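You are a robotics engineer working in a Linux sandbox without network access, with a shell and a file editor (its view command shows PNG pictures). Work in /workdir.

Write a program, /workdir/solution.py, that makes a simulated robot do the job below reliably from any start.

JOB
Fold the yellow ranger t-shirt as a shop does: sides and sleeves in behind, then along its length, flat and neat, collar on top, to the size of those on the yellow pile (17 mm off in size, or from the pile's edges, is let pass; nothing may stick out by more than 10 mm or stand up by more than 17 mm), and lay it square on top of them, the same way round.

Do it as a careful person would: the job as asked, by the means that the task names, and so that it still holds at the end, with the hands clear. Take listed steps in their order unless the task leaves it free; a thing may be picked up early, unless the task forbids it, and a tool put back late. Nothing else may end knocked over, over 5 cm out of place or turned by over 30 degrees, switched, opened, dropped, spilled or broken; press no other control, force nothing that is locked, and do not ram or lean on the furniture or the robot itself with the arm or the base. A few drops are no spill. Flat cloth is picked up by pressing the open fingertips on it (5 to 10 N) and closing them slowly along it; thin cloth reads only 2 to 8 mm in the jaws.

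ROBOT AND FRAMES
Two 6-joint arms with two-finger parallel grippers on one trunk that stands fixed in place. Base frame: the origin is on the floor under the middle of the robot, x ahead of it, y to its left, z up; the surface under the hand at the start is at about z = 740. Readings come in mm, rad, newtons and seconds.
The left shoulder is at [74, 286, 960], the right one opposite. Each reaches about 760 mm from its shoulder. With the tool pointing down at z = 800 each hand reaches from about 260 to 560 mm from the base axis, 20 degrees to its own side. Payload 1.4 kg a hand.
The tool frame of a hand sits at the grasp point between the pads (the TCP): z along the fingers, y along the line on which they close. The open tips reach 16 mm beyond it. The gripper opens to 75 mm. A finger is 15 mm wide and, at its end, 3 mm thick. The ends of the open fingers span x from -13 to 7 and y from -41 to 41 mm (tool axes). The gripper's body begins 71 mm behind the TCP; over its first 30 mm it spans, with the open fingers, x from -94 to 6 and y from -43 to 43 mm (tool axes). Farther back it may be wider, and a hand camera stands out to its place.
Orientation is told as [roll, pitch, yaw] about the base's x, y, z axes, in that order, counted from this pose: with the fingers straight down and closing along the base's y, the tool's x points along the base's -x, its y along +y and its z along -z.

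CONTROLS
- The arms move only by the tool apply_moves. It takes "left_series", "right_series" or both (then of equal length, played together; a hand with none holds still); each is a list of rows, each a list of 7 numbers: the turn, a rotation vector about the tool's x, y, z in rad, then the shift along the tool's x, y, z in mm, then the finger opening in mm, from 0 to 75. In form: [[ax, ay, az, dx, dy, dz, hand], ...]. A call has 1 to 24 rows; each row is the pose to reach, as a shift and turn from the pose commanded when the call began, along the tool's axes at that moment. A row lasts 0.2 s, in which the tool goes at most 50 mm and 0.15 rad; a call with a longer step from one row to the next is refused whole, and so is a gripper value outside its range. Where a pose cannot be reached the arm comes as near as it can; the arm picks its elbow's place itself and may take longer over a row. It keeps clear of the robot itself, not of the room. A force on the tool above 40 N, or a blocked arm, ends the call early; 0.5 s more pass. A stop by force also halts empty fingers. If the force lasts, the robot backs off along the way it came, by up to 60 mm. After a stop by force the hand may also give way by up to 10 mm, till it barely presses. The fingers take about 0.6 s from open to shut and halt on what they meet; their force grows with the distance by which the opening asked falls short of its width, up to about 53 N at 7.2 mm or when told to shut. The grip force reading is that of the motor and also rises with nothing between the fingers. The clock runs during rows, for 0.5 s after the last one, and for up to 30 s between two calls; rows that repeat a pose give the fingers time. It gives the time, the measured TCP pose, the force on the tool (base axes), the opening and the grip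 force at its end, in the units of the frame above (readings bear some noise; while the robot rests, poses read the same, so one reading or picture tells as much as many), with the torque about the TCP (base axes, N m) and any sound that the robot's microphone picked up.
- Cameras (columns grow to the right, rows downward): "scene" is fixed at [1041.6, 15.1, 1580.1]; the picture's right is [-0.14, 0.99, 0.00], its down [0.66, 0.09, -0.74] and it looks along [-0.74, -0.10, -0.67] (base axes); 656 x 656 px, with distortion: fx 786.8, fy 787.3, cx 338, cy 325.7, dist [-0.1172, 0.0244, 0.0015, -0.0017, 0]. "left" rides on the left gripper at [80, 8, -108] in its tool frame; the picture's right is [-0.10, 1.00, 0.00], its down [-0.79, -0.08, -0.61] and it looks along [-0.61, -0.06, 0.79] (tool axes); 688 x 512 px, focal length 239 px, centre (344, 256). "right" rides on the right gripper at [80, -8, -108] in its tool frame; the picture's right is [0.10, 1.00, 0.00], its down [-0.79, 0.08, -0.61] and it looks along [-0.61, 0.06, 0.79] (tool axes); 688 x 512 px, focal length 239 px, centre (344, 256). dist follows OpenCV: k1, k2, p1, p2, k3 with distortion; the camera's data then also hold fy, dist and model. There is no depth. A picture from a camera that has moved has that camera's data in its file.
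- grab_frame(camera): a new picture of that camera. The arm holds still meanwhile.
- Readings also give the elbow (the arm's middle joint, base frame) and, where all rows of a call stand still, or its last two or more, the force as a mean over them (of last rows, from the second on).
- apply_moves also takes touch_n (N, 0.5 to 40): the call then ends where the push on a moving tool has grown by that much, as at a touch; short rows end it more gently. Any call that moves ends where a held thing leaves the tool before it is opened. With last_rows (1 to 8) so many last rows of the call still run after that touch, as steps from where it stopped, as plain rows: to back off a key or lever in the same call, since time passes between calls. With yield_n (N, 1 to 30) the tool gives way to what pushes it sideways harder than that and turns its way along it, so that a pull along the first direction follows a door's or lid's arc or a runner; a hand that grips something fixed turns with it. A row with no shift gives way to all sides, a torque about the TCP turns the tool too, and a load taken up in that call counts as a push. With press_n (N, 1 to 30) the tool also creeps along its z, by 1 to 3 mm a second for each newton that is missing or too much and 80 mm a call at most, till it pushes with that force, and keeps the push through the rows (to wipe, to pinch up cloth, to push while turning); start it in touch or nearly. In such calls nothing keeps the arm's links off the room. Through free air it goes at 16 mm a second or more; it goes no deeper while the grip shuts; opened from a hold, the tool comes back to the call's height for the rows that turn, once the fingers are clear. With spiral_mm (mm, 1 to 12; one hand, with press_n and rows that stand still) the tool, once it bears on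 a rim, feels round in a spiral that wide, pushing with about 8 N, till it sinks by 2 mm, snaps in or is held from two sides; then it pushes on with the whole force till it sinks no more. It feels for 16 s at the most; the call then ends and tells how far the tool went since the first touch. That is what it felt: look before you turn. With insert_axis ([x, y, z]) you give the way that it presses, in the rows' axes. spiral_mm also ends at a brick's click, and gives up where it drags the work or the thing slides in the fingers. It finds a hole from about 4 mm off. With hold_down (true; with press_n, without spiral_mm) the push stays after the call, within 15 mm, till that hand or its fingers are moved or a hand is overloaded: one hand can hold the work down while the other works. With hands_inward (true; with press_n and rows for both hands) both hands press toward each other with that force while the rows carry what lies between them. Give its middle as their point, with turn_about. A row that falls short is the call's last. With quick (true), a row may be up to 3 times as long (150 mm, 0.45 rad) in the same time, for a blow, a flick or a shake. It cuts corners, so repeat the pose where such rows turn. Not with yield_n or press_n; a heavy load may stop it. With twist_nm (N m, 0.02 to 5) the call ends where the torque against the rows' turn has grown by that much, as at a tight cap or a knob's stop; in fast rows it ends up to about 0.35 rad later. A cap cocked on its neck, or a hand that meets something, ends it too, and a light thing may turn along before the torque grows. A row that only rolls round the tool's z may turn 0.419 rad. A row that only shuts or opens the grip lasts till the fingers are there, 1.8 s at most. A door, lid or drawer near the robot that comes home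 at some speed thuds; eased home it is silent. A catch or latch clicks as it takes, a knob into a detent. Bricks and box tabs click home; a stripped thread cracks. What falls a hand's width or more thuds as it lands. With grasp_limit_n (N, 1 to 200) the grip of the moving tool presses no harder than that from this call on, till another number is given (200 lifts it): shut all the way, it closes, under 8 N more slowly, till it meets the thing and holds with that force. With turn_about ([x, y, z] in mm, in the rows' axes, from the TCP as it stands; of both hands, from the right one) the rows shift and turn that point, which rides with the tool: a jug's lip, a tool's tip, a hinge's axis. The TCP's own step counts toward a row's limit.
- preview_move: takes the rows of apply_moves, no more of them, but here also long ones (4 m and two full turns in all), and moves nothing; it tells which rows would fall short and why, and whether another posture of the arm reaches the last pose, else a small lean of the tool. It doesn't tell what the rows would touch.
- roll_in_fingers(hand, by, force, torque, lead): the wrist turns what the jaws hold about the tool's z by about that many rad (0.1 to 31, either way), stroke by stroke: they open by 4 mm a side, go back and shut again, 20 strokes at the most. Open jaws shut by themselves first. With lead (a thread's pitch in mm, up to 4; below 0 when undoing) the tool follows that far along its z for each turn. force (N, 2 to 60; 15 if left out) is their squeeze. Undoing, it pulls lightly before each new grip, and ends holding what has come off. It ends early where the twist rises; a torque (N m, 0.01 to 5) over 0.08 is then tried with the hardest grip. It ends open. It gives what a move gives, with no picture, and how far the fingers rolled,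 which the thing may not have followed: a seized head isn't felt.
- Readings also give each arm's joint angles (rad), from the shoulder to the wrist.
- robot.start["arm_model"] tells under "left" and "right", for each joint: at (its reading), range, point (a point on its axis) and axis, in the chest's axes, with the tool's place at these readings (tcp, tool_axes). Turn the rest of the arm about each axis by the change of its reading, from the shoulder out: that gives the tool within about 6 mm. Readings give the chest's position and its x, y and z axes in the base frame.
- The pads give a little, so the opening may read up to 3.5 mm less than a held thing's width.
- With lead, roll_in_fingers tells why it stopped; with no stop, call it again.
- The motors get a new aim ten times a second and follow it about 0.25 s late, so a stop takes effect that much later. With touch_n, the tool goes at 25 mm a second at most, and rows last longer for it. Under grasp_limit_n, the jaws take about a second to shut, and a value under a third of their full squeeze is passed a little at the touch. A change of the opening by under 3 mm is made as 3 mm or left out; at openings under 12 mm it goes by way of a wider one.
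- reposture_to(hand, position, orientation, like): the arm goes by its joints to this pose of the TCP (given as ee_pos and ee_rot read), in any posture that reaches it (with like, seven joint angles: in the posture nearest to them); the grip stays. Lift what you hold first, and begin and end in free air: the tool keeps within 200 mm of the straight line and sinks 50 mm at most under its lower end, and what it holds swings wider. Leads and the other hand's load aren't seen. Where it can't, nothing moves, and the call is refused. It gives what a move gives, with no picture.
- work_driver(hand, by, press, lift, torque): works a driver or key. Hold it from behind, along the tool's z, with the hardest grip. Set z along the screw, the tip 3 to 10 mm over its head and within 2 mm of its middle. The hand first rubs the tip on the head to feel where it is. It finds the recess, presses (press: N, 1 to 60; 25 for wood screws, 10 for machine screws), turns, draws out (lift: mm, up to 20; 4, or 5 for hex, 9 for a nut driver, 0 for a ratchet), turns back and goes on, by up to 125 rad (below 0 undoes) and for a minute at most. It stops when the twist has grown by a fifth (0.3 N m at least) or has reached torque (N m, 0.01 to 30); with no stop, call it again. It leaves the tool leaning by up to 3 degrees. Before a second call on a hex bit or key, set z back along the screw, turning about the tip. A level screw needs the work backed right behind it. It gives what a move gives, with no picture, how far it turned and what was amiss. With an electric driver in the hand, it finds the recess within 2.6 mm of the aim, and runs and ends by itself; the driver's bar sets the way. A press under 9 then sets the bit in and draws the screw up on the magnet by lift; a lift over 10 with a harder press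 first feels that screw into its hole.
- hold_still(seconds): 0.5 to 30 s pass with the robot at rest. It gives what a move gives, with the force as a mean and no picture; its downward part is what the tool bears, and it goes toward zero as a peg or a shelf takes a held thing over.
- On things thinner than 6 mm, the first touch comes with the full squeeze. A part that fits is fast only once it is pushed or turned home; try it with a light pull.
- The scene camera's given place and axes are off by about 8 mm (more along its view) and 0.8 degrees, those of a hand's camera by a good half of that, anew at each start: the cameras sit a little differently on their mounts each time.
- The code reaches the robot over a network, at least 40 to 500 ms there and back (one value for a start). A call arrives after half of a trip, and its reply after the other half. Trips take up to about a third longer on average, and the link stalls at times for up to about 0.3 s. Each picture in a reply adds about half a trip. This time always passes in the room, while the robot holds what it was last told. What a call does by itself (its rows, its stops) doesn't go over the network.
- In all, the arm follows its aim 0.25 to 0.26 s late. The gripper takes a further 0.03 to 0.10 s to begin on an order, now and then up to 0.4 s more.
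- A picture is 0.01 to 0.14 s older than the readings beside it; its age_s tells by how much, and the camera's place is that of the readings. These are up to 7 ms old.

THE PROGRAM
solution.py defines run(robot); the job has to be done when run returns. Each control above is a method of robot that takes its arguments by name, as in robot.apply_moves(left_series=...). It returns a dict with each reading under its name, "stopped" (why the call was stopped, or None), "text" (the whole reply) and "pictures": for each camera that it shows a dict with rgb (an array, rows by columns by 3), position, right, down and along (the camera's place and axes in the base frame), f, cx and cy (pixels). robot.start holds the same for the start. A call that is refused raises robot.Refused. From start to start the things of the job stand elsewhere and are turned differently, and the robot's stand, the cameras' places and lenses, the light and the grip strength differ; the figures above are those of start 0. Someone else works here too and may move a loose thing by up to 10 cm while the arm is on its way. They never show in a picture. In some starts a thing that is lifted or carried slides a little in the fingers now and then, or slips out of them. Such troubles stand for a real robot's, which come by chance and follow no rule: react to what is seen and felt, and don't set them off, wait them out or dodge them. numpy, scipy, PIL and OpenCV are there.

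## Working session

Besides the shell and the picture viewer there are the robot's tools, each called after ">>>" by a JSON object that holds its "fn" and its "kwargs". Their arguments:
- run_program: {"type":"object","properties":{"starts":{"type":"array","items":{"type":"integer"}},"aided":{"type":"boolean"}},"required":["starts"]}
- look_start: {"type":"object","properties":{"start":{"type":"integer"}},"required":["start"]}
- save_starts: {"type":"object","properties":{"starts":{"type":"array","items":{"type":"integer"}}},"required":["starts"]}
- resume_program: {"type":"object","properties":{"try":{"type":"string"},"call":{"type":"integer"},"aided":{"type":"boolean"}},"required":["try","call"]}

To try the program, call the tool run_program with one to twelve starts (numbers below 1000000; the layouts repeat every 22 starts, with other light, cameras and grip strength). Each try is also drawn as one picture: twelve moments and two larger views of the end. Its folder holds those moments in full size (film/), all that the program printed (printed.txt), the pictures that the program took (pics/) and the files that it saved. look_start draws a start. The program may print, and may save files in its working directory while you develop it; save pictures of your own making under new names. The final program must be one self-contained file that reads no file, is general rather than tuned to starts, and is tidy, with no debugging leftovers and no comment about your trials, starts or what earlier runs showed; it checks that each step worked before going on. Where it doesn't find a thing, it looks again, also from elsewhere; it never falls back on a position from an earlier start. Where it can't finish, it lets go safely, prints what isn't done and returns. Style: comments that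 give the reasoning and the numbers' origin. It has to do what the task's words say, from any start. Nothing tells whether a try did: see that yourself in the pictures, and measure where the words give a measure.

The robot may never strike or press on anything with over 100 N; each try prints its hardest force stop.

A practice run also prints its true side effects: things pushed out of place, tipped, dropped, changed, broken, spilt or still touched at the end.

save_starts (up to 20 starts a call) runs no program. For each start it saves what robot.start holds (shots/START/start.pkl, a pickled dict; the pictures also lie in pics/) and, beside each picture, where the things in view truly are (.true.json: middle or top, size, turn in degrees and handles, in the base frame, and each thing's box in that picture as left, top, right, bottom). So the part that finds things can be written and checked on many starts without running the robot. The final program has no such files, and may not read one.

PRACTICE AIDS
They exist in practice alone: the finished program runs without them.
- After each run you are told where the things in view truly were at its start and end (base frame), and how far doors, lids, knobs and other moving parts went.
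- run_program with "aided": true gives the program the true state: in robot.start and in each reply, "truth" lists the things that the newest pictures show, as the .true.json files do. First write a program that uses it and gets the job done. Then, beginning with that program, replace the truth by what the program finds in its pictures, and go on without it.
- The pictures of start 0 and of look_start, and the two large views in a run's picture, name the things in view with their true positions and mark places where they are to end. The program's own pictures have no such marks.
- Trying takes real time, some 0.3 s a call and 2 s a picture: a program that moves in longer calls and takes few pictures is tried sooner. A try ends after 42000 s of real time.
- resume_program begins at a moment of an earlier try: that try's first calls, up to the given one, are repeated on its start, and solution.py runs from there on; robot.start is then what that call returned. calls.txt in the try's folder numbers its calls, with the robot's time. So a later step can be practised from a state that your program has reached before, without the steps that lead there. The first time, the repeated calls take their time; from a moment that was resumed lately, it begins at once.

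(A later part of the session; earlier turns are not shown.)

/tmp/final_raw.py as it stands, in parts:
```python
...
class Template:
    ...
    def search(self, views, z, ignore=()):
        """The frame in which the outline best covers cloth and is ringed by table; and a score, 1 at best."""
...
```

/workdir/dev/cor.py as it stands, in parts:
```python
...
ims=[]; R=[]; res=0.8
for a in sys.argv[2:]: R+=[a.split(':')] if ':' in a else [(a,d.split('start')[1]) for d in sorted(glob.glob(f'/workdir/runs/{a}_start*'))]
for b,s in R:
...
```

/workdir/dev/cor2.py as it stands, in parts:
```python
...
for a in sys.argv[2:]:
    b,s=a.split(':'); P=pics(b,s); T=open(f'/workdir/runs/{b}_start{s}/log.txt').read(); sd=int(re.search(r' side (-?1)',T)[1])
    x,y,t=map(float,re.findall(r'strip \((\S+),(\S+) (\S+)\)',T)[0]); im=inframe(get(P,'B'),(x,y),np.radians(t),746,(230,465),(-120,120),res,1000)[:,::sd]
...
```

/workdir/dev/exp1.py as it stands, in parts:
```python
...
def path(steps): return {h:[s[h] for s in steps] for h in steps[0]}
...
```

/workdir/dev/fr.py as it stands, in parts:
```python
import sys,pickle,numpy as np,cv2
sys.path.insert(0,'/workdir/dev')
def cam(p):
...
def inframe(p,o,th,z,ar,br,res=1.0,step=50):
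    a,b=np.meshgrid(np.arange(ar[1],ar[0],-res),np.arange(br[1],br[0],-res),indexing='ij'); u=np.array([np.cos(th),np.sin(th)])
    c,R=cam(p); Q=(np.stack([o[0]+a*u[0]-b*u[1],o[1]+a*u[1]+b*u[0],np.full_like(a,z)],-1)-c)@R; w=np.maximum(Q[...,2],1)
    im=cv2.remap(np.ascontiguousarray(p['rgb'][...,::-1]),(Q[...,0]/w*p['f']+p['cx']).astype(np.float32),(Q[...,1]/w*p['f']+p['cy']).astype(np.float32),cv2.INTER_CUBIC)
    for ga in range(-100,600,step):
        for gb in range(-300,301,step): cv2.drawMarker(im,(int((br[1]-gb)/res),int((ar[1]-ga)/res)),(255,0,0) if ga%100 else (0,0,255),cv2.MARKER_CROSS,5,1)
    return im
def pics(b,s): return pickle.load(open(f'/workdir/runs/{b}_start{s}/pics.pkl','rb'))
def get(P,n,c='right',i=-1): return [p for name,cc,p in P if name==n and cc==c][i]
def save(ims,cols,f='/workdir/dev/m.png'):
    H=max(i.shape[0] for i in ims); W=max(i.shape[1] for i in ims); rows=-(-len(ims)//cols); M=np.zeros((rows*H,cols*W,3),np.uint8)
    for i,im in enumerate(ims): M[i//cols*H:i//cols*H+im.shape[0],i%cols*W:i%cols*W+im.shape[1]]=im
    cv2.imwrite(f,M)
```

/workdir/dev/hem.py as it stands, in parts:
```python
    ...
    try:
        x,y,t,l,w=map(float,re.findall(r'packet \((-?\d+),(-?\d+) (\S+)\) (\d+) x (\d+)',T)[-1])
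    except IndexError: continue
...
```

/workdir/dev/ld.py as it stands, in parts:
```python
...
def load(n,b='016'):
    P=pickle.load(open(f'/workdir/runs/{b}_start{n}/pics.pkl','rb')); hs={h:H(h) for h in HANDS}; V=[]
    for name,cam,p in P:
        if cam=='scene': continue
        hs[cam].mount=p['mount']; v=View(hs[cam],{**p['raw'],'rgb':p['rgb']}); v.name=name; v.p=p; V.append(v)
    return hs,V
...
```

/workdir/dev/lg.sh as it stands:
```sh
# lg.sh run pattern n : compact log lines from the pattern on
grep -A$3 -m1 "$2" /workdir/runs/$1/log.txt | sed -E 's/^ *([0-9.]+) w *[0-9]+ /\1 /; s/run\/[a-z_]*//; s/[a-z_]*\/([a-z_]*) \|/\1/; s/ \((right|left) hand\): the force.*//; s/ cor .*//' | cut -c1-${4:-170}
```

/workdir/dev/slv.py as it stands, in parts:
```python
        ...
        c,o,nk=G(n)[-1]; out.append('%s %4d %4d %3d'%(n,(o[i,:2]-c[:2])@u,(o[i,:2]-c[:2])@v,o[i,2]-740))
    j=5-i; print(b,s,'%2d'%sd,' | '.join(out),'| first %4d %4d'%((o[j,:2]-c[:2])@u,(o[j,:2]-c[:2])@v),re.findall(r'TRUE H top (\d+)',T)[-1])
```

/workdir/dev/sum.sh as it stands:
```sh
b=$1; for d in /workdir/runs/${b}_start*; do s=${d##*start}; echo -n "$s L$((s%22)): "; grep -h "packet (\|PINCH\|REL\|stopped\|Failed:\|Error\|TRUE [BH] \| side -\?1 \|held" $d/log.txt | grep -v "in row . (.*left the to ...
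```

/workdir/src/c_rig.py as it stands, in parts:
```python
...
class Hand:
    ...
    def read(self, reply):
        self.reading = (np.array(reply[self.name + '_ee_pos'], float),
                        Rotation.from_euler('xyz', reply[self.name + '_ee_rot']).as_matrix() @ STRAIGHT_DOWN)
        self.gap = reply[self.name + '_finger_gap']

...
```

>>> {"fn": "run_program", "kwargs": {"starts": [6145,6289,6312,6343,6371,6400,6461,6479,6490,6513,6574,6587], "aided": true}}

```text
start 6145: the program ran to its end; ended at 184 s after 114 calls; force stops 0; side effects: none; picture: runs/056_start6145/film.png
truly, at the start (base frame, mm): yellow ranger t-shirt middle [519.0, -52.0, 742.0], its own corners (two of the hem, then the upper outer ends) [[252.0, 50.0, 742.0], [338.0, -272.0, 742.0], [694.0, -266.0, 743.0], [565.0, 222.0, 743.0]], the middle of its top edge [715.0, 0.0, 742.0], 100% lying open; folded yellow t-shirt middle [412.0, -484.0, 792.0], turned -102.0 degrees; folded yellow t-shirt middle [421.0, -495.0, 771.0], turned -101.0 degrees; folded yellow t-shirt middle [416.0, -487.0, 750.0], turned -103.0 degrees
truly, at the end (base frame, mm): yellow ranger t-shirt middle [463.0, 33.0, 752.0], its own corners (two of the hem, then the upper outer ends) [[531.0, 79.0, 748.0], [532.0, 3.0, 751.0], [484.0, 39.0, 750.0], [507.0, -18.0, 754.0]], the middle of its top edge [583.0, 20.0, 742.0], 29% lying open; folded yellow t-shirt middle [412.0, -484.0, 792.0], turned -102.0 degrees; folded yellow t-shirt middle [421.0, -495.0, 771.0], turned -101.0 degrees; folded yellow t-shirt middle [416.0, -487.0, 750.0], turned -103.0 degrees
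Not done: getting at the pile, laying the shirt on the pile, leaving it flat and square. Reason: stop.

start 6289: the program ran to its end; ended at 158 s after 121 calls; force stops 0; side effects: none; picture: runs/056_start6289/film.png
truly, at the start (base frame, mm): yellow ranger t-shirt middle [541.0, -52.0, 742.0], its own corners (two of the hem, then the upper outer ends) [[324.0, 134.0, 742.0], [296.0, -198.0, 742.0], [634.0, -313.0, 743.0], [676.0, 190.0, 743.0]], the middle of its top edge [743.0, -69.0, 742.0], 100% lying open; folded yellow t-shirt middle [500.0, -491.0, 792.0], turned -122.0 degrees; folded yellow t-shirt middle [505.0, -494.0, 771.0], turned -121.0 degrees; folded yellow t-shirt middle [503.0, -487.0, 750.0], turned -123.0 degrees
truly, at the end (base frame, mm): yellow ranger t-shirt middle [451.0, 49.0, 751.0], its own corners (two of the hem, then the upper outer ends) [[515.0, 52.0, 748.0], [530.0, 19.0, 749.0], [490.0, 108.0, 755.0], [485.0, 15.0, 744.0]], the middle of its top edge [567.0, 53.0, 742.0], 28% lying open; folded yellow t-shirt middle [500.0, -491.0, 792.0], turned -122.0 degrees; folded yellow t-shirt middle [505.0, -494.0, 771.0], turned -121.0 degrees; folded yellow t-shirt middle [503.0, -487.0, 750.0], turned -123.0 degrees
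Not done: getting at the pile, laying the shirt on the pile, leaving it flat and square. Reason: stop.

start 6312: the program ran to its end; ended at 177 s after 132 calls; force stops 0; side effects: none; picture: runs/056_start6312/film.png
truly, at the start (base frame, mm): yellow ranger t-shirt middle [492.0, -115.0, 742.0], its own corners (two of the hem, then the upper outer ends) [[210.0, -67.0, 742.0], [356.0, -366.0, 742.0], [705.0, -292.0, 743.0], [485.0, 162.0, 743.0]], the middle of its top edge [674.0, -27.0, 742.0], 100% lying open; folded yellow t-shirt middle [494.0, -552.0, 792.0], turned -103.0 degrees; folded yellow t-shirt middle [503.0, -563.0, 771.0], turned -102.0 degrees; folded yellow t-shirt middle [498.0, -554.0, 750.0], turned -105.0 degrees
truly, at the end (base frame, mm): yellow ranger t-shirt middle [461.0, 37.0, 752.0], its own corners (two of the hem, then the upper outer ends) [[528.0, 68.0, 747.0], [530.0, 13.0, 749.0], [501.0, 74.0, 748.0], [511.0, -4.0, 756.0]], the middle of its top edge [580.0, 39.0, 742.0], 30% lying open; folded yellow t-shirt middle [494.0, -552.0, 792.0], turned -103.0 degrees; folded yellow t-shirt middle [503.0, -563.0, 771.0], turned -102.0 degrees; folded yellow t-shirt middle [498.0, -554.0, 750.0], turned -105.0 degrees
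Not done: getting at the pile, laying the shirt on the pile, leaving it flat and square. Reason: stop.

start 6343: the program ran to its end; ended at 179 s after 114 calls; force stops 0; side effects: none; picture: runs/056_start6343/film.png
truly, at the start (base frame, mm): yellow ranger t-shirt middle [519.0, -52.0, 742.0], its own corners (two of the hem, then the upper outer ends) [[252.0, 50.0, 742.0], [338.0, -272.0, 742.0], [694.0, -266.0, 743.0], [565.0, 222.0, 743.0]], the middle of its top edge [715.0, 0.0, 742.0], 100% lying open; folded yellow t-shirt middle [412.0, -484.0, 792.0], turned -102.0 degrees; folded yellow t-shirt middle [421.0, -495.0, 771.0], turned -101.0 degrees; folded yellow t-shirt middle [416.0, -487.0, 750.0], turned -103.0 degrees
truly, at the end (base frame, mm): yellow ranger t-shirt middle [465.0, 48.0, 751.0], its own corners (two of the hem, then the upper outer ends) [[534.0, 89.0, 748.0], [532.0, 16.0, 750.0], [484.0, 80.0, 745.0], [507.0, 2.0, 756.0]], the middle of its top edge [581.0, 55.0, 742.0], 29% lying open; folded yellow t-shirt middle [412.0, -484.0, 792.0], turned -102.0 degrees; folded yellow t-shirt middle [421.0, -495.0, 771.0], turned -101.0 degrees; folded yellow t-shirt middle [416.0, -487.0, 750.0], turned -103.0 degrees
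Not done: getting at the pile, laying the shirt on the pile, leaving it flat and square. Reason: stop.

start 6371: the program ran to its end; ended at 159 s after 114 calls; force stops 0; side effects: none; picture: runs/056_start6371/film.png
truly, at the start (base frame, mm): yellow ranger t-shirt middle [496.0, 13.0, 742.0], its own corners (two of the hem, then the upper outer ends) [[237.0, 132.0, 742.0], [301.0, -195.0, 742.0], [657.0, -213.0, 743.0], [560.0, 283.0, 743.0]], the middle of its top edge [695.0, 52.0, 742.0], 100% lying open; folded yellow t-shirt middle [450.0, -385.0, 792.0], turned -91.0 degrees; folded yellow t-shirt middle [461.0, -387.0, 771.0], turned -90.0 degrees; folded yellow t-shirt middle [454.0, -383.0, 750.0], turned -93.0 degrees
truly, at the end (base frame, mm): yellow ranger t-shirt middle [456.0, 35.0, 751.0], its own corners (two of the hem, then the upper outer ends) [[535.0, 85.0, 747.0], [522.0, -8.0, 751.0], [482.0, 74.0, 745.0], [499.0, -16.0, 756.0]], the middle of its top edge [573.0, 39.0, 742.0], 30% lying open; folded yellow t-shirt middle [450.0, -385.0, 792.0], turned -91.0 degrees; folded yellow t-shirt middle [461.0, -387.0, 771.0], turned -90.0 degrees; folded yellow t-shirt middle [454.0, -383.0, 750.0], turned -93.0 degrees
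Not done: getting at the pile, laying the shirt on the pile, leaving it flat and square. Reason: stop.

start 6400: the program ran to its end; ended at 208 s after 135 calls; force stops 0; side effects: none; picture: runs/056_start6400/film.png
truly, at the start (base frame, mm): yellow ranger t-shirt middle [492.0, -115.0, 742.0], its own corners (two of the hem, then the upper outer ends) [[210.0, -67.0, 742.0], [356.0, -366.0, 742.0], [705.0, -292.0, 743.0], [485.0, 162.0, 743.0]], the middle of its top edge [674.0, -27.0, 742.0], 100% lying open; folded yellow t-shirt middle [494.0, -552.0, 792.0], turned -103.0 degrees; folded yellow t-shirt middle [503.0, -563.0, 771.0], turned -102.0 degrees; folded yellow t-shirt middle [498.0, -554.0, 750.0], turned -105.0 degrees
truly, at the end (base frame, mm): yellow ranger t-shirt middle [460.0, 33.0, 751.0], its own corners (two of the hem, then the upper outer ends) [[527.0, 57.0, 748.0], [523.0, -16.0, 749.0], [483.0, 66.0, 749.0], [511.0, -31.0, 755.0]], the middle of its top edge [589.0, 34.0, 742.0], 31% lying open; folded yellow t-shirt middle [494.0, -552.0, 792.0], turned -103.0 degrees; folded yellow t-shirt middle [503.0, -563.0, 771.0], turned -102.0 degrees; folded yellow t-shirt middle [498.0, -554.0, 750.0], turned -105.0 degrees
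Not done: getting at the pile, laying the shirt on the pile, leaving it flat and square. Reason: stop.

start 6461: the program ran to its end; ended at 178 s after 117 calls; force stops 0; side effects: none; picture: runs/056_start6461/film.png
truly, at the start (base frame, mm): yellow ranger t-shirt middle [418.0, -136.0, 742.0], its own corners (two of the hem, then the upper outer ends) [[179.0, 20.0, 742.0], [194.0, -313.0, 742.0], [544.0, -383.0, 743.0], [521.0, 122.0, 743.0]], the middle of its top edge [621.0, -127.0, 742.0], 100% lying open; folded yellow t-shirt middle [389.0, -618.0, 792.0], turned -71.0 degrees; folded yellow t-shirt middle [400.0, -617.0, 771.0], turned -70.0 degrees; folded yellow t-shirt middle [393.0, -612.0, 750.0], turned -72.0 degrees
truly, at the end (base frame, mm): yellow ranger t-shirt middle [466.0, 49.0, 751.0], its own corners (two of the hem, then the upper outer ends) [[551.0, 79.0, 755.0], [537.0, 16.0, 748.0], [496.0, 54.0, 745.0], [500.0, -3.0, 754.0]], the middle of its top edge [579.0, 70.0, 742.0], 29% lying open; folded yellow t-shirt middle [389.0, -618.0, 792.0], turned -71.0 degrees; folded yellow t-shirt middle [400.0, -617.0, 771.0], turned -70.0 degrees; folded yellow t-shirt middle [393.0, -612.0, 750.0], turned -72.0 degrees
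Not done: getting at the pile, laying the shirt on the pile, leaving it flat and square. Reason: stop.

start 6479: the program ran to its end; ended at 189 s after 142 calls; force stops 0; side effects: none; picture: runs/056_start6479/film.png
truly, at the start (base frame, mm): yellow ranger t-shirt middle [512.0, 94.0, 742.0], its own corners (two of the hem, then the upper outer ends) [[244.0, 191.0, 742.0], [334.0, -129.0, 742.0], [691.0, -118.0, 743.0], [554.0, 367.0, 743.0]], the middle of its top edge [707.0, 148.0, 742.0], 100% lying open; folded yellow t-shirt middle [376.0, -346.0, 792.0], turned -101.0 degrees; folded yellow t-shirt middle [385.0, -357.0, 771.0], turned -100.0 degrees; folded yellow t-shirt middle [380.0, -349.0, 750.0], turned -102.0 degrees
truly, at the end (base frame, mm): yellow ranger t-shirt middle [452.0, 57.0, 752.0], its own corners (two of the hem, then the upper outer ends) [[524.0, 106.0, 746.0], [521.0, 34.0, 750.0], [474.0, 65.0, 745.0], [504.0, 14.0, 754.0]], the middle of its top edge [566.0, 76.0, 742.0], 29% lying open; folded yellow t-shirt middle [376.0, -346.0, 792.0], turned -101.0 degrees; folded yellow t-shirt middle [385.0, -357.0, 771.0], turned -100.0 degrees; folded yellow t-shirt middle [380.0, -349.0, 750.0], turned -102.0 degrees
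Not done: getting at the pile, laying the shirt on the pile, leaving it flat and square. Reason: stop.

start 6490: the program ran to its end; ended at 152 s after 114 calls; force stops 0; side effects: none; picture: runs/056_start6490/film.png
truly, at the start (base frame, mm): yellow ranger t-shirt middle [431.0, -84.0, 742.0], its own corners (two of the hem, then the upper outer ends) [[186.0, 62.0, 742.0], [214.0, -270.0, 742.0], [567.0, -326.0, 743.0], [524.0, 176.0, 743.0]], the middle of its top edge [633.0, -68.0, 742.0], 100% lying open; folded yellow t-shirt middle [354.0, -588.0, 792.0], turned -120.0 degrees; folded yellow t-shirt middle [360.0, -590.0, 771.0], turned -119.0 degrees; folded yellow t-shirt middle [357.0, -583.0, 750.0], turned -122.0 degrees
truly, at the end (base frame, mm): yellow ranger t-shirt middle [453.0, 34.0, 751.0], its own corners (two of the hem, then the upper outer ends) [[534.0, 64.0, 746.0], [524.0, -19.0, 749.0], [452.0, 68.0, 748.0], [494.0, -26.0, 755.0]], the middle of its top edge [572.0, 35.0, 742.0], 29% lying open; folded yellow t-shirt middle [354.0, -588.0, 792.0], turned -120.0 degrees; folded yellow t-shirt middle [360.0, -590.0, 771.0], turned -119.0 degrees; folded yellow t-shirt middle [357.0, -583.0, 750.0], turned -122.0 degrees
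Not done: getting at the pile, laying the shirt on the pile, leaving it flat and square. Reason: stop.

start 6513: the program ran to its end; ended at 162 s after 117 calls; force stops 0; side effects: none; picture: runs/056_start6513/film.png
truly, at the start (base frame, mm): yellow ranger t-shirt middle [494.0, -44.0, 742.0], its own corners (two of the hem, then the upper outer ends) [[234.0, 72.0, 742.0], [301.0, -254.0, 742.0], [657.0, -268.0, 743.0], [555.0, 226.0, 743.0]], the middle of its top edge [693.0, -3.0, 742.0], 100% lying open; folded yellow t-shirt middle [363.0, -487.0, 792.0], turned -61.0 degrees; folded yellow t-shirt middle [372.0, -488.0, 771.0], turned -60.0 degrees; folded yellow t-shirt middle [365.0, -487.0, 750.0], turned -62.0 degrees
truly, at the end (base frame, mm): yellow ranger t-shirt middle [456.0, 42.0, 751.0], its own corners (two of the hem, then the upper outer ends) [[529.0, 81.0, 747.0], [521.0, 3.0, 750.0], [462.0, 28.0, 745.0], [507.0, -1.0, 756.0]], the middle of its top edge [573.0, 31.0, 742.0], 30% lying open; folded yellow t-shirt middle [363.0, -487.0, 792.0], turned -61.0 degrees; folded yellow t-shirt middle [372.0, -488.0, 771.0], turned -60.0 degrees; folded yellow t-shirt middle [365.0, -487.0, 750.0], turned -62.0 degrees
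Not done: getting at the pile, laying the shirt on the pile, leaving it flat and square. Reason: stop.

start 6574: the program ran to its end; ended at 155 s after 114 calls; force stops 0; side effects: none; picture: runs/056_start6574/film.png
truly, at the start (base frame, mm): yellow ranger t-shirt middle [442.0, 7.0, 742.0], its own corners (two of the hem, then the upper outer ends) [[173.0, 102.0, 742.0], [266.0, -218.0, 742.0], [622.0, -204.0, 743.0], [482.0, 281.0, 743.0]], the middle of its top edge [637.0, 63.0, 742.0], 100% lying open; folded yellow t-shirt middle [343.0, -402.0, 792.0], turned -79.0 degrees; folded yellow t-shirt middle [354.0, -396.0, 771.0], turned -78.0 degrees; folded yellow t-shirt middle [348.0, -392.0, 750.0], turned -80.0 degrees
truly, at the end (base frame, mm): yellow ranger t-shirt middle [468.0, 42.0, 751.0], its own corners (two of the hem, then the upper outer ends) [[528.0, 81.0, 747.0], [527.0, 0.0, 750.0], [515.0, 77.0, 746.0], [522.0, -6.0, 757.0]], the middle of its top edge [591.0, 56.0, 742.0], 31% lying open; folded yellow t-shirt middle [343.0, -402.0, 792.0], turned -79.0 degrees; folded yellow t-shirt middle [354.0, -396.0, 771.0], turned -78.0 degrees; folded yellow t-shirt middle [348.0, -392.0, 750.0], turned -80.0 degrees
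Not done: getting at the pile, laying the shirt on the pile, leaving it flat and square. Reason: stop.

start 6587: the program ran to its end; ended at 218 s after 150 calls; force stops 0; side effects: none; picture: runs/056_start6587/film.png
truly, at the start (base frame, mm): yellow ranger t-shirt middle [489.0, -21.0, 742.0], its own corners (two of the hem, then the upper outer ends) [[314.0, 205.0, 742.0], [220.0, -115.0, 742.0], [527.0, -295.0, 743.0], [671.0, 188.0, 743.0]], the middle of its top edge [683.0, -79.0, 742.0], 100% lying open; folded yellow t-shirt middle [500.0, -496.0, 792.0], turned -112.0 degrees; folded yellow t-shirt middle [507.0, -500.0, 771.0], turned -111.0 degrees; folded yellow t-shirt middle [503.0, -491.0, 750.0], turned -114.0 degrees
truly, at the end (base frame, mm): yellow ranger t-shirt middle [439.0, 57.0, 752.0], its own corners (two of the hem, then the upper outer ends) [[507.0, 95.0, 748.0], [516.0, 22.0, 746.0], [470.0, 118.0, 754.0], [442.0, 95.0, 748.0]], the middle of its top edge [560.0, 59.0, 742.0], 30% lying open; folded yellow t-shirt middle [500.0, -496.0, 792.0], turned -112.0 degrees; folded yellow t-shirt middle [507.0, -500.0, 771.0], turned -111.0 degrees; folded yellow t-shirt middle [503.0, -491.0, 750.0], turned -114.0 degrees
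Not done: getting at the pile, laying the shirt on the pile, leaving it flat and square. Reason: stop.
```

```bash
cd /workdir; cat > dev/ba.py <<'EOF'
import sys,glob,re; sys.path.insert(0,'/workdir/dev')
from fr import *
# ba.py cols res BATCH : packet before and after smoothing
cols,res=int(sys.argv[1]),float(sys.argv[2]); ims=[]; R=[]
for a in sys.argv[3:]: R+=[a.split(':')] if ':' in a else [(a,d.split('start')[1]) for d in sorted(glob.glob(f'/workdir/runs/{a}_start*'))]
for b,s in R:
    P=pics(b,s); T=open(f'/workdir/runs/{b}_start{s}/log.txt').read(); out=[]
    for nm in('H0','H'):
        try: p=get(P,nm)
        except IndexError: continue
        i=T.index('TRUE '+nm+' '); x,y,t,l,w=map(float,re.findall(r'packet \((-?\d+),(-?\d+) (\S+)\) (\d+) x (\d+)',T[:i])[-1]); th=np.radians(t); o=np.array([x,y])+110*np.array([np.cos(th),np.sin(th)]); top=re.search(r'top (\d+)',T[i:])[1]
        im=inframe(p,o,th,755,(-135,135),(-120,120),res,1000); cv2.putText(im,f'{s} {nm} {top}',(3,12),0,0.45,(0,0,255),1); ims.append(im)
        out.append(f'{nm} {top} ({x:.0f},{y:.0f},{t:.0f}) {l:.0f}x{w:.0f} true '+re.search(r'sides (\S+)',T[i:])[1])
    st=re.findall(r'smooth_out \| l \S+,(\d+) e (\S+) F (\S+) g \S+ \| r \S+,(\d+) e (\S+) F (\S+)',T)
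    print(s,*re.findall(r'VAR (?:W|SM) (.*)',T),'|',*out,'|',*(st[1] if len(st)>1 else []))
save(ims,cols)
EOF
python3 dev/ba.py 6 1.12 056; python3 dev/sp.py 056
```

```text
6145 8 ((128,), 45, -4, 85) | H0 780 (363,39,8) 223x191 true [212,153,217,195] H 774 (363,36,1) 219x196 true [211,161,221,195] | 750 8,-21,11 5,-4,2 755 0,30,16 7,7,2
6289 8 ((128,), 45, -4, 85) | H0 777 (348,46,0) 218x186 true [206,175,212,175] H 773 (351,47,2) 217x190 true [208,184,207,174] | 750 9,-25,11 4,-5,2 753 5,23,14 6,5,2
6312 20 ((128,), 45, -12, 85) | H0 781 (358,25,7) 220x186 true [207,169,220,185] H 774 (359,24,6) 219x193 true [207,179,219,184] | 750 12,-28,19 6,-6,3 749 3,32,18 5,7,3
6343 20 ((128,), 45, -4, 85) | H0 782 (364,42,8) 216x193 true [218,157,198,188] H 770 (365,42,5) 215x197 true [205,163,207,194] | 750 7,-23,11 3,-5,2 752 1,26,13 4,5,2
6371 8 ((128,), 45, -12, 85) | H0 777 (354,31,3) 218x198 true [216,166,201,198] H 773 (355,34,2) 217x200 true [214,173,204,197] | 753 9,-29,22 4,-5,3 752 5,33,21 5,6,4
6400 20 ((140, 95), 20, -6, 85) | H0 774 (356,29,2) 230x195 true [206,164,226,196] H 771 (358,30,0) 230x196 true [207,172,225,195] | 751 8,-21,14 8,-4,1 751 7,25,14 3,4,3
6461 8 ((140, 95), 20, -6, 85) | H0 776 (369,45,6) 211x194 true [208,165,210,185] H 775 (367,42,4) 217x198 true [208,181,210,184] | 750 8,-23,13 4,-4,2 752 4,22,15 5,5,3
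6479 20 ((128,), 45, -4, 85) | H0 779 (355,40,7) 221x188 true [231,177,194,178] H 778 (356,43,6) 223x191 true [229,176,203,177] | 754 9,-25,15 3,-4,2 752 2,20,13 -3,2,3
6490 8 ((128,), 45, -12, 85) | H0 780 (362,34,4) 210x197 true [177,166,212,196] H 775 (363,34,3) 216x198 true [223,137,211,195] | 750 8,-29,19 7,-6,2 747 4,28,16 3,5,3
6513 20 ((140, 95), 20, -6, 85) | H0 773 (353,41,1) 220x195 true [211,169,211,184] H 771 (354,43,1) 221x198 true [213,174,211,184] | 752 8,-26,15 6,-5,1 750 6,22,13 6,6,2
6574 20 ((128,), 45, -12, 85) | H0 775 (361,32,5) 234x194 true [220,163,215,185] H 775 (362,35,4) 232x198 true [218,171,220,184] | 752 9,-29,21 2,-5,3 752 5,29,21 -5,2,4
6587 8 ((140, 95), 20, -6, 85) | H0 790 (344,50,-6) 204x189 true [224,172,174,188] H 773 (342,49,3) 221x194 true [222,167,206,188] | 754 6,-21,17 3,-4,2 754 9,24,17 5,5,2
056 6145 s  1 touch 136 shut 124 over 151 down 146  d  10 Fy   0   0 g 4.3 4.1 n 1 edge 419 425 R 780 H 774 pat []
056 6289 s -1 touch 147 shut 135 over 159 down 153  d   6 Fy   2  -3 g 3.0 3.9 n 1 edge 439 414 R 768 H 773 pat []
056 6312 s  1 touch 136 shut 123 over 170 down 165  d  28 Fy  -1  -3 g 3.0 4.6 n 1 edge 435 415 R 782 H 774 pat []
056 6343 s  1 touch 143 shut 136 over 170 down 167  d  24 Fy   0  -1 g 3.4 4.1 n 1 edge 422 427 R 777 H 770 pat []
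056 6371 s  1 touch 145 shut 132 over 159 down 155  d  10 Fy  -2   3 g 2.9 2.9 n 1 edge 416 429 R 763 H 773 pat []
056 6400 s  1 touch 131 shut 117 over 159 down 152  d  20 Fy  -2  -2 g 3.8 3.5 n 1 edge 432 415 R 783 H 771 pat []
056 6461 s  1 touch 148 shut 137 over 167 down 163  d  15 Fy   0  -4 g 3.9 2.1 n 1 edge 436 433 R 769 H 775 pat []
056 6479 s  1 touch 145 shut 134 over 173 down 171  d  26 Fy   0   0 g 2.6 3.2 n 1 edge 415 431 R 763 H 778 pat []
056 6490 s  1 touch 131 shut 118 over 147 down 144  d  12 Fy   0  -4 g 3.5 4.0 n 1 edge 427 410 R 779 H 775 pat []
056 6513 s  1 touch 135 shut 121 over 167 down 166  d  31 Fy  -1   1 g 3.1 3.4 n 1 edge 413 425 R 769 H 771 pat []
056 6574 s  1 touch 143 shut 128 over 167 down 166  d  22 Fy  -3   3 g 3.5 3.8 n 1 edge 424 415 R 777 H 775 pat []
056 6587 s -1 touch 142 shut 132 over 157 down 152  d   9 Fy   2  -2 g 2.1 4.4 n 1 edge 423 418 R 767 H 773 pat []
[[ 1.   -0.08 -0.25]
 [-0.08  1.    0.28]
 [-0.25  0.28  1.  ]]
```

View /workdir/dev/m.png

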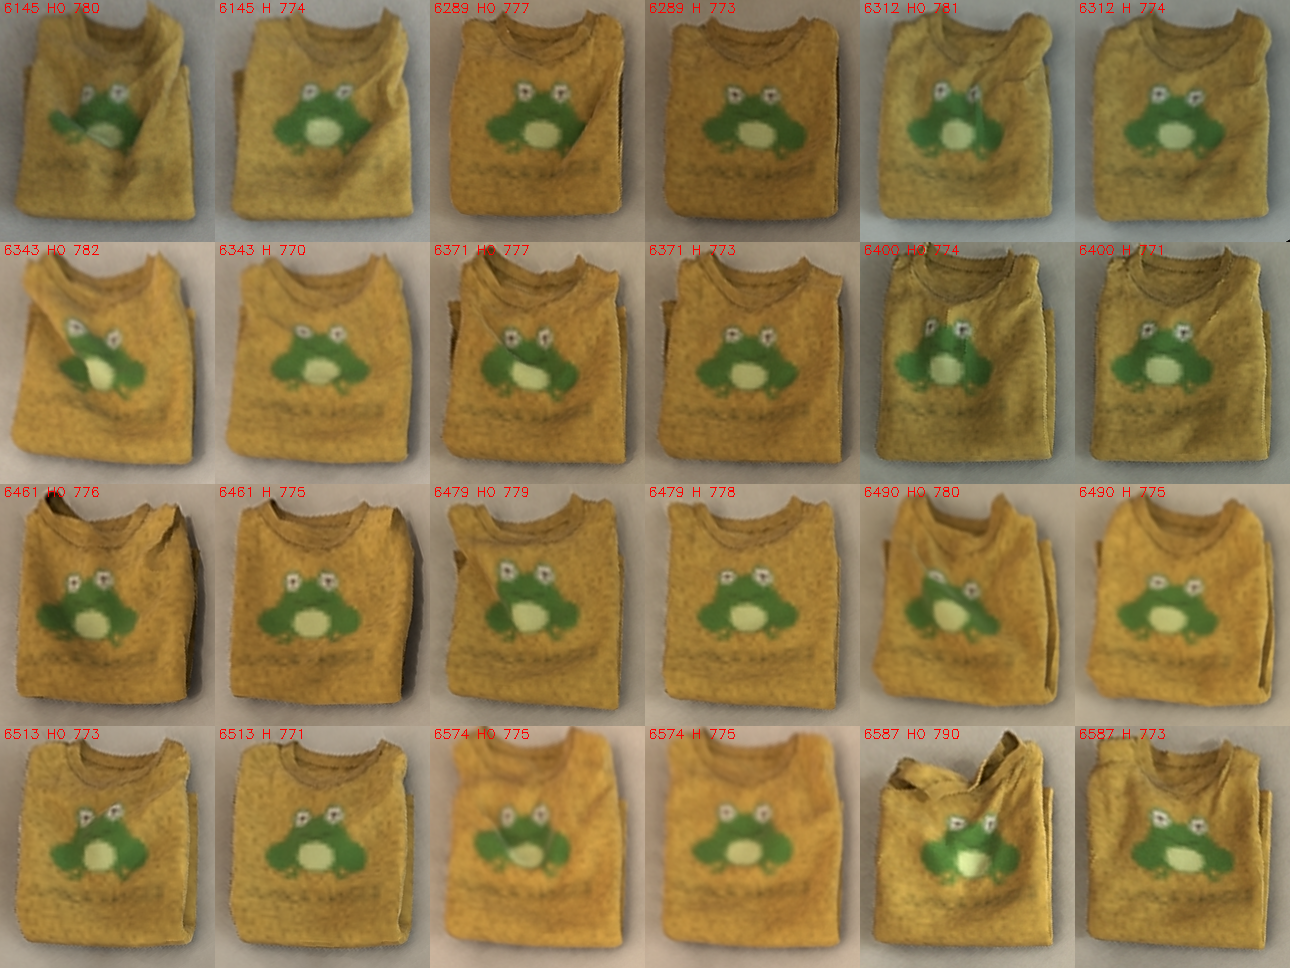

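```bash
cd /workdir && for d in /tmp/rep_start6072 /tmp/rep_start6312 runs/056_start6312 runs/056_start6400 runs/056_start6479 runs/056_start6587; do echo "== $d"; grep -E " search | shirt \(|THERE|after S| pile \(|PINCH|SLIP" $d/log.txt | sed -E 's/^ *[0-9.]+ w *[0-9]+ //; s/([0-9]+\.[0-9]{2})[0-9]+/\1/g; s/PINCH (.).* gap /\1/' | cut -c1-90 | tr '\n' ';'; echo; done; for d in runs/046_start*; do echo -n "${d##*start} "; grep REL $d/log.txt | tail -1 | sed -E 's/.*REL//'; done
```

```text
== /tmp/rep_start6072
search (216,-68 6.0) 0.77;shirt (210,-104 6.2) seen 1.0 agree 0.56;search (215,-36 0.0) 0.77;shirt (213,-104 6.2) seen 1.0 agree 0.59;search (199,-20 0.0) 0.59;shirt (214,-103 6.2) seen 1.0 agree 0.92;pile search (360,-588 -30.0) 0.68 [ 336.68 -573.30];pile (263,-539 -28.3) 208 x 178 [81.  5.];THERE 909 0.59;r6;l6;after S (472,-201 82.0) seen 0.49 first [78. 89.] tip [337. 253.] OUT 10;r6;l6;l6;r6;pile search (368,-588 -30.0) 0.71 [ 336.78 -573.32];pile (264,-540 -28.0) 208 x 177 [80.  5.];pile search (400,-316 -174.0) 0.70 [ 367.05 -319.59];pile (288,-333 6.7) 208 x 177 [80.  4.];r6;l6;pile search (384,-316 -174.0) 0.72 [ 370.14 -305.94 ];pile (276,-331 9.3) 215 x 186 [97.  9.];pile search (368,-580 -30.0) 0.78 [ 357.12 -562.34];pile (266,-529 -26.2) 215 x 184 [96. 10.];
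== /tmp/rep_start6312
search (298,-168 24.0) 0.70;shirt (286,-222 26.1) seen 1.0 agree 0.48;search (285,-197 30.0) 0.72;shirt (284,-223 25.7) seen 1.0 agree 0.98;pile search (488,-556 -6.0) 0.73 [ 461.47 -549.19];pile (376,-535 -13.2) 218 x 181 [86.  6.];THERE 850 0.95;r6;l6;after S (473,-216 79.3) seen 0.51 first [78. 81.] tip [334. 254.] OUT 11;r6;l6;l6;r6;pile search (488,-564 -6.0) 0.71 [ 459.69 -549.86];pile (375,-536 -12.7) 217 x 180 [86.  5.];pile search (480,-284 -174.0) 0.74 [ 446.81 -288.56];pile (368,-312 12.9) 212 x 179 [82.  5.];r6;l6;pile search (480,-284 -168.0) 0.76 [ 458.64 -272.76];pile (366,-308 11.8) 222 x 198 [98. 16.];pile search (488,-556 -12.0) 0.80 [ 475.12 -540.09];pile (372,-530 -14.9) 228 x 198 [102.  17.];
== runs/056_start6312
search (298,-168 24.0) 0.70;shirt (285,-222 25.8) seen 1.0 agree 0.42;search (285,-205 30.0) 0.72;shirt (284,-222 25.8) seen 1.0 agree 0.98;pile search (488,-556 -6.0) 0.74 [ 463.10 -547.85];pile (378,-534 -12.9) 218 x 181 [86.  5.];THERE 850 0.96;r3.0;l4.0;TRUE hangS top 1130.0 c [198,68,995] own [[152,-135,1054],[141,-144,883],[262,158,775],[20;TRUE S top 766.0 c [470,27,745] own [[474,-208,748],[306,-174,742],[289,175,741],[458,153,;after S (466,-212 78.1) seen 0.52 first [82. 83.] tip [331. 253.] OUT 13;r3.3;l2.0;TRUE B top 784.0 c [493,17,747] own [[465,-211,750],[411,-186,767],[567,105,761],[453,146,;TRUE R top 782.0 c [455,34,747] own [[680,76,752],[674,24,763],[349,76,759],[344,-43,750]];l3.3;r4.6;TRUE halfH top 867.0 c [417,31,770] own [[525,68,753],[523,15,763],[469,57,774],[444,-13,8;TRUE H0 top 781.0 c [460,41,752] own [[528,69,747],[530,19,750],[498,76,748],[511,2,757]] ;TRUE H top 774.0 c [461,37,752] own [[528,68,747],[530,13,749],[501,74,748],[511,-4,756]] ;
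== runs/056_start6400
search (314,-176 24.0) 0.72;shirt (281,-223 25.8) seen 1.0 agree 0.46;search (293,-197 30.0) 0.74;shirt (284,-221 25.5) seen 1.0 agree 0.96;pile search (488,-556 -18.0) 0.73 [ 459.13 -548.16 ];pile (374,-534 -13.3) 218 x 182 [86.  6.];THERE 832 0.93;r3.4;l4.9;TRUE hangS top 1126.0 c [196,68,996] own [[169,-147,1049],[158,-149,882],[268,153,789],[18;TRUE S top 762.0 c [468,24,745] own [[475,-213,748],[310,-179,742],[290,166,741],[446,148,;after S (466,-214 78.1) seen 0.51 first [81. 76.] tip [328. 252.] OUT 14;r2.6;l2.6;TRUE B top 783.0 c [490,15,747] own [[468,-216,748],[399,-194,754],[551,97,762],[444,144,7;TRUE R top 783.0 c [455,29,747] own [[681,56,749],[679,-13,754],[361,69,762],[340,-45,747];l3.8;r3.5;TRUE halfH top 868.0 c [416,32,771] own [[526,56,749],[522,-15,754],[454,64,770],[444,-32,;TRUE H0 top 774.0 c [459,35,751] own [[526,57,748],[523,-12,750],[483,69,748],[512,-25,758;TRUE H top 771.0 c [460,33,751] own [[527,57,748],[523,-16,749],[483,66,749],[511,-31,755];
== runs/056_start6479
search (290,14 18.0) 0.73;shirt (294,30 15.1) seen 1.0 agree 0.97;pile search (376,-348 -6.0) 0.71 [ 347.62 -341.88];pile (263,-330 -10.6) 214 x 178 [86.  4.];THERE 750 0.99;r3.8;l3.8;TRUE hangS top 1117.0 c [200,116,988] own [[151,-109,1059],[173,-105,852],[267,222,779],[1;TRUE S top 770.0 c [467,62,745] own [[491,-180,750],[294,-134,742],[317,216,752],[447,171,;after S (456,-173 76.5) seen 0.47 first [92. 80.] tip [329. 229.] OUT 33;r4.8;l4.2;TRUE hangS top 1130.0 c [204,111,1002] own [[143,-115,1083],[174,-112,867],[235,224,791],[;TRUE S top 760.0 c [458,64,744] own [[491,-179,748],[290,-138,742],[271,219,747],[445,175,;after S (454,-171 79.0) seen 0.54 first [93. 91.] tip [338. 253.] OUT 9;r3.2;l3.2;TRUE B top 765.0 c [483,54,746] own [[488,-184,749],[419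,-160,758],[554,152,758],[443,165,;TRUE R top 763.0 c [447,45,746] own [[675,106,747],[672,38,756],[330,87,757],[350,-22,752];l2.9;r3.2;TRUE halfH top 860.0 c [400,48,768] own [[523,102,746],[519,31,757],[440,54,755],[419,-1,7;TRUE H0 top 779.0 c [452,56,753] own [[524,105,746],[522,34,750],[474,63,745],[504,14,755];TRUE H top 778.0 c [452,57,752] own [[524,106,746],[521,34,750],[474,65,745],[504,14,754]];
== runs/056_start6587
search (268,27 -12.0) 0.81;shirt (271,46 -16.3) seen 1.0 agree 0.98;pile search (496,-492 -30.0) 0.77 [ 478.38 -481.37];pile (392,-452 -21.4) 222 x 178 [91.  4.];THERE 766 0.99;l3.4;r4.4;TRUE hangS top 1131.0 c [205,-62,996] own [[172,161,866],[136,133,1063],[192,-163,959],[27;TRUE S top 763.0 c [465,-13,744] own [[298,185,742],[480,221,748],[444,-130,748],[287,-158;after S (456,231 -76.9) seen 0.52 first [89. 78.] tip [327. 253.] OUT 14;l2.6;r3.1;TRUE B top 766.0 c [487,-3,747] own [[410,202,760],[472,226,748],[439,-125,747],[549,-83,7;TRUE R top 767.0 c [444,32,747] own [[664,45,760],[668,-21,748],[343,113,746],[344,-5,758];l0.0;r4.4;l0.0;l0.0;l0.0;l2.1;TRUE halfH top 863.0 c [403,42,771] own [[509,65,760],[512,-1,748],[429,95,802],[442,79,75;TRUE H0 top 790.0 c [439,38,754] own [[510,62,748],[514,0,745],[478,91,762],[446,82,750]] ;TRUE H top 773.0 c [439,57,752] own [[507,95,748],[516,22,746],[470,118,754],[442,95,748]];
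5742  nose [-8. -4.] neck [210.  13.] turn 4.8 size 215 177 top 835.0
5765  nose [-10.  -6.] neck [194.   2.] turn 2.3 size 215 180 top 838.0
5788  nose [-8. -3.] neck [211.   8.] turn 0.5 size 212 189 top 832.0
5813  nose [-4.  5.] neck [211.   7.] turn 1.4 size 212 185 top 831.0
5837  nose [ 3. -8.] neck [156. -18.] turn 3.0 size 193 175 top 843.0
5864  nose [-3.  4.] neck [215.  -7.] turn -0.5 size 209 201 top 832.0
5887  nose [-7.  8.] neck [192. -16.] turn -5.7 size 213 174 top 841.0
5910  nose [-6. -2.] neck [208.  -1.] turn 0.4 size 213 177 top 836.0
5933  nose [-6.  1.] neck [203.  14.] turn 1.4 size 205 182 top 833.0
5959  nose [-1.  4.] neck [211.  -4.] turn -0.5 size 203 184 top 849.0
5982  nose [ 4. -0.] neck [219. -19.] turn -1.7 size 212 188 top 831.0
6005  nose [0. 7.] neck [218. -10.] turn -3.0 size 214 184 top 830.0
```

```bash
cd /workdir && awk '/STATE fold_in_half/{f=1} /STATE smooth_out/{f=0} f' runs/056_start6587/log.txt | sed -E 's/^ *([0-9.]+) w *[0-9]+ /\1 /; s/fold_in_half\///' | cut -c1-150 | head -62; python3 - <<'EOF'
import pickle,cv2,numpy as np
P=pickle.load(open('/workdir/runs/056_start6587/pics.pkl','rb')); print([(n,c) for n,c,p in P])
ims=[cv2.resize(p['rgb'][140:330,220:470,::-1],None,fx=1.7,fy=1.7,interpolation=cv2.INTER_CUBIC) for n,c,p in P if n in('shoulder','<dictcomp>')]
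while len(ims)%3: ims.append(ims[0]*0)
cv2.imwrite('/workdir/dev/m.png',np.vstack([np.hstack(ims[i:i+3]) for i in range(0,len(ims),3)]))
EOF
```

```text
116.1 STATE fold_in_half
117.8 park/jump | l 302,432,1010 e 2,2,0 F 4,0,2 g 13.3  
119.3 measure/jump | r 347,1,1026 e 1,1,-7 F -4,-6,-6 g 12.5  
120.9 measure_strip/measure | r 348,1,1027 e 1,1,-6 F 1,0,-2 g 74.6  
120.9 strip (675,12 -185.5) 433 x 182 [(91, -90), (92, -92), (89, -88)]
120.9 TRUE R top 767.0 c [444,32,747] own [[664,45,760],[668,-21,748],[343,113,746],[344,-5,758]] neck [242,46,742] hd -6.1 sides [421,177,416,162] co
120.9 VAR W 8
123.2 bring/jump | r 245,-27,800 e 1,0,-3 F 3,4,-1 g 74.6  
124.8 bring/jump | l 261,134,802 e 2,1,-1 F 4,-1,-2 g 13.3  
124.8 edge left 423.6953125 72.10256151399975
124.8 edge right 418.294921875 72.58574119202797
126.7 pinch | l 274,122,760 e 2,-2,4 F -1,2,4 g 40.3 | r 264,-17,759 e 0,4,3 F 2,3,0 g 39.5  
127.8 pinch | l 272,123,748 e 2,-2,3 F 2,2,4 g 40.3 | r 264,-20,749 e 1,4,4 F -1,1,2 g 39.5  
129.2 pinch | l 273,124,743 e 3,-1,-2 F -2,1,10 g 40.3 | r 268,-18,746 e 5,6,1 F -2,1,6 g 39.5  
131.2 pinch | l 294,117,743 e 3,-6,-2 F -6,1,11 g 0.0 | r 291,-15,746 e 7,11,1 F -4,-1,8 g 4.4  
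132.3 pinch | l 287,113,766 e -4,5,-15 F 1,0,-4 g 0.0 | r 285,-22,758 e -2,-10,-23 F 0,0,-5 g 4.4  
132.3 PINCH left op 40 gap 0.0
132.3 PINCH right op 40 gap 4.4
133.7 insist/fold_in_half | l 287,113,766 e -3,0,-4 F 1,0,-2 g 40.0  
135.0 insist/fold_in_half | l 263,131,802 e 3,-2,-1 F 4,-3,-2 g 40.0  
135.0 edge left 417.26953125 72.10256151399975
136.6 pinch | l 284,121,762 e 3,-2,6 F 1,3,4 g 40.0  
137.6 pinch | l 280,123,749 e 2,-2,5 F 1,2,3 g 40.0  
138.9 pinch | l 281,124,745 e 3,-1,0 F -3,4,14 g 40.0  
140.9 pinch | l 263,126,742 e -35,3,-3 F -10,3,13 g 0.0  
142.1 pinch | l 295,110,773 e -5,2,-7 F 0,0,-4 g 0.0  
142.1 PINCH left op 40 gap 0.0
143.6 insist/fold_in_half | l 295,110,773 e -4,1,-4 F 0,1,-2 g 40.0  
145.0 insist/fold_in_half | l 263,131,803 e 3,-2,0 F 4,-3,-2 g 40.0  
145.0 edge left 417.5126953125 72.10256151399975
146.6 pinch | l 281,126,755 e -3,4,-1 F -2,0,4 g 40.0  
147.5 pinch | l 285,123,747 e -2,4,-1 F -2,1,1 g 40.0  
148.9 pinch | l 288,121,743 e 2,2,-5 F 1,1,6 g 40.0  
150.9 pinch | l 310,113,743 e 4,-5,-5 F -4,0,11 g 1.8  
152.5 pinch | l 303,110,763 e -3,7,-21 F -1,1,-1 g 0.0  
152.5 PINCH left op 40 gap 0.0
153.9 insist/fold_in_half | l 303,111,763 e -3,1,-4 F 0,1,-2 g 40.0  
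155.2 insist/fold_in_half | l 263,132,802 e 4,-1,-1 F 3,-2,-1 g 40.0  
155.2 edge left 416.2890625 67.05128075699987
157.1 pinch | l 292,116,761 e 3,-1,5 F 0,1,3 g 40.0  
158.0 pinch | l 290,116,749 e 3,-1,5 F 0,1,2 g 40.0  
159.4 pinch | l 290,118,744 e 3,0,-1 F -1,1,9 g 40.0  
161.3 pinch | l 275,120,742 e -31,4,-3 F -8,4,11 g 0.0  
162.6 pinch | l 304,106,771 e -4,5,-10 F 1,2,-3 g 0.0  
162.6 PINCH left op 40 gap 0.0
164.0 insist/fold_in_half | l 304,106,771 e -4,3,-4 F 0,1,-2 g 40.0  
165.3 insist/fold_in_half | l 260,128,802 e 1,0,-1 F 4,-3,-2 g 40.0  
165.3 edge left 418.77734375 67.05128075699987
167.2 pinch | l 289,116,759 e -3,-1,3 F -3,0,4 g 40.0  
168.2 pinch | l 293,116,748 e -3,-1,3 F -2,0,2 g 40.0  
169.6 pinch | l 295,118,743 e 0,0,-2 F -2,0,6 g 40.0  
171.5 pinch | l 319,111,743 e 3,-4,-3 F -3,1,9 g 2.1  
172.7 pinch | l 311,110,761 e -4,9,-20 F 1,1,-4 g 2.1  
172.7 PINCH left op 40 gap 2.1
177.1 carry | l 442,111,845 e -1,1,4 F -7,0,-1 g 2.1 | r 413,-44,845 e 1,-1,4 F -6,-2,0 g 4.4  
177.1 TRUE halfH top 863.0 c [403,42,771] own [[509,65,760],[512,-1,748],[429,95,802],[442,79,754]] neck [389,14,832] hd -7.5 sides [193,178,195,186] 
177.1 drawn [-24.345383585177615, -23.43727806563301] 153.8913308254053 [np.float64(90.13768175285351), np.float64(85.82028893200885)]
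180.1 insist/fold_in_half | l 517,103,767 e 1,-2,6 F -14,2,2 g 2.1 | r 521,-49,771 e 4,3,10 F -9,-2,2 g 4.4  
181.3 release | l 533,101,767 e 2,-2,6 F 7,-2,0 g 29.9 | r 530,-52,768 e -1,1,7 F -11,-4,0 g 29.6  
182.9 release | l 546,102,837 e 4,1,-4 F 10,-2,0 g 29.9 | r 544,-54,830 e 2,0,-11 F 6,2,-1 g 29.6  
[('find_shirt', 'left'), ('find_shirt', 'right'), ('find_shirt', 'right'), ('find_shirt', 'right'), ('find_shirt', 'right'), ('find_shirt', 'left'), ('find_shirt', 'left'), ('find_shirt', 'left'), ('find_pile', 'right'), ('approach_shirt', 'left'), ('hangS', 'scene'), ('S', 'right'), ('fold_second_side', 'left'), ('fold_second_side', 'right'), ('B', 'right'), ('R', 'right'), ('shoulder', 'left'), ('shoulder', 'right'), ('shoulder', 'left'), ('shoulder', 'left'), ('shoulder', 'left'), ('shoulder', 'left'), ('find_hem', 'left'), ('halfH', 'right'), ('measure', 'left'), ('H0', 'right'), ('measure', 'left'), ('H', 'right')]
```

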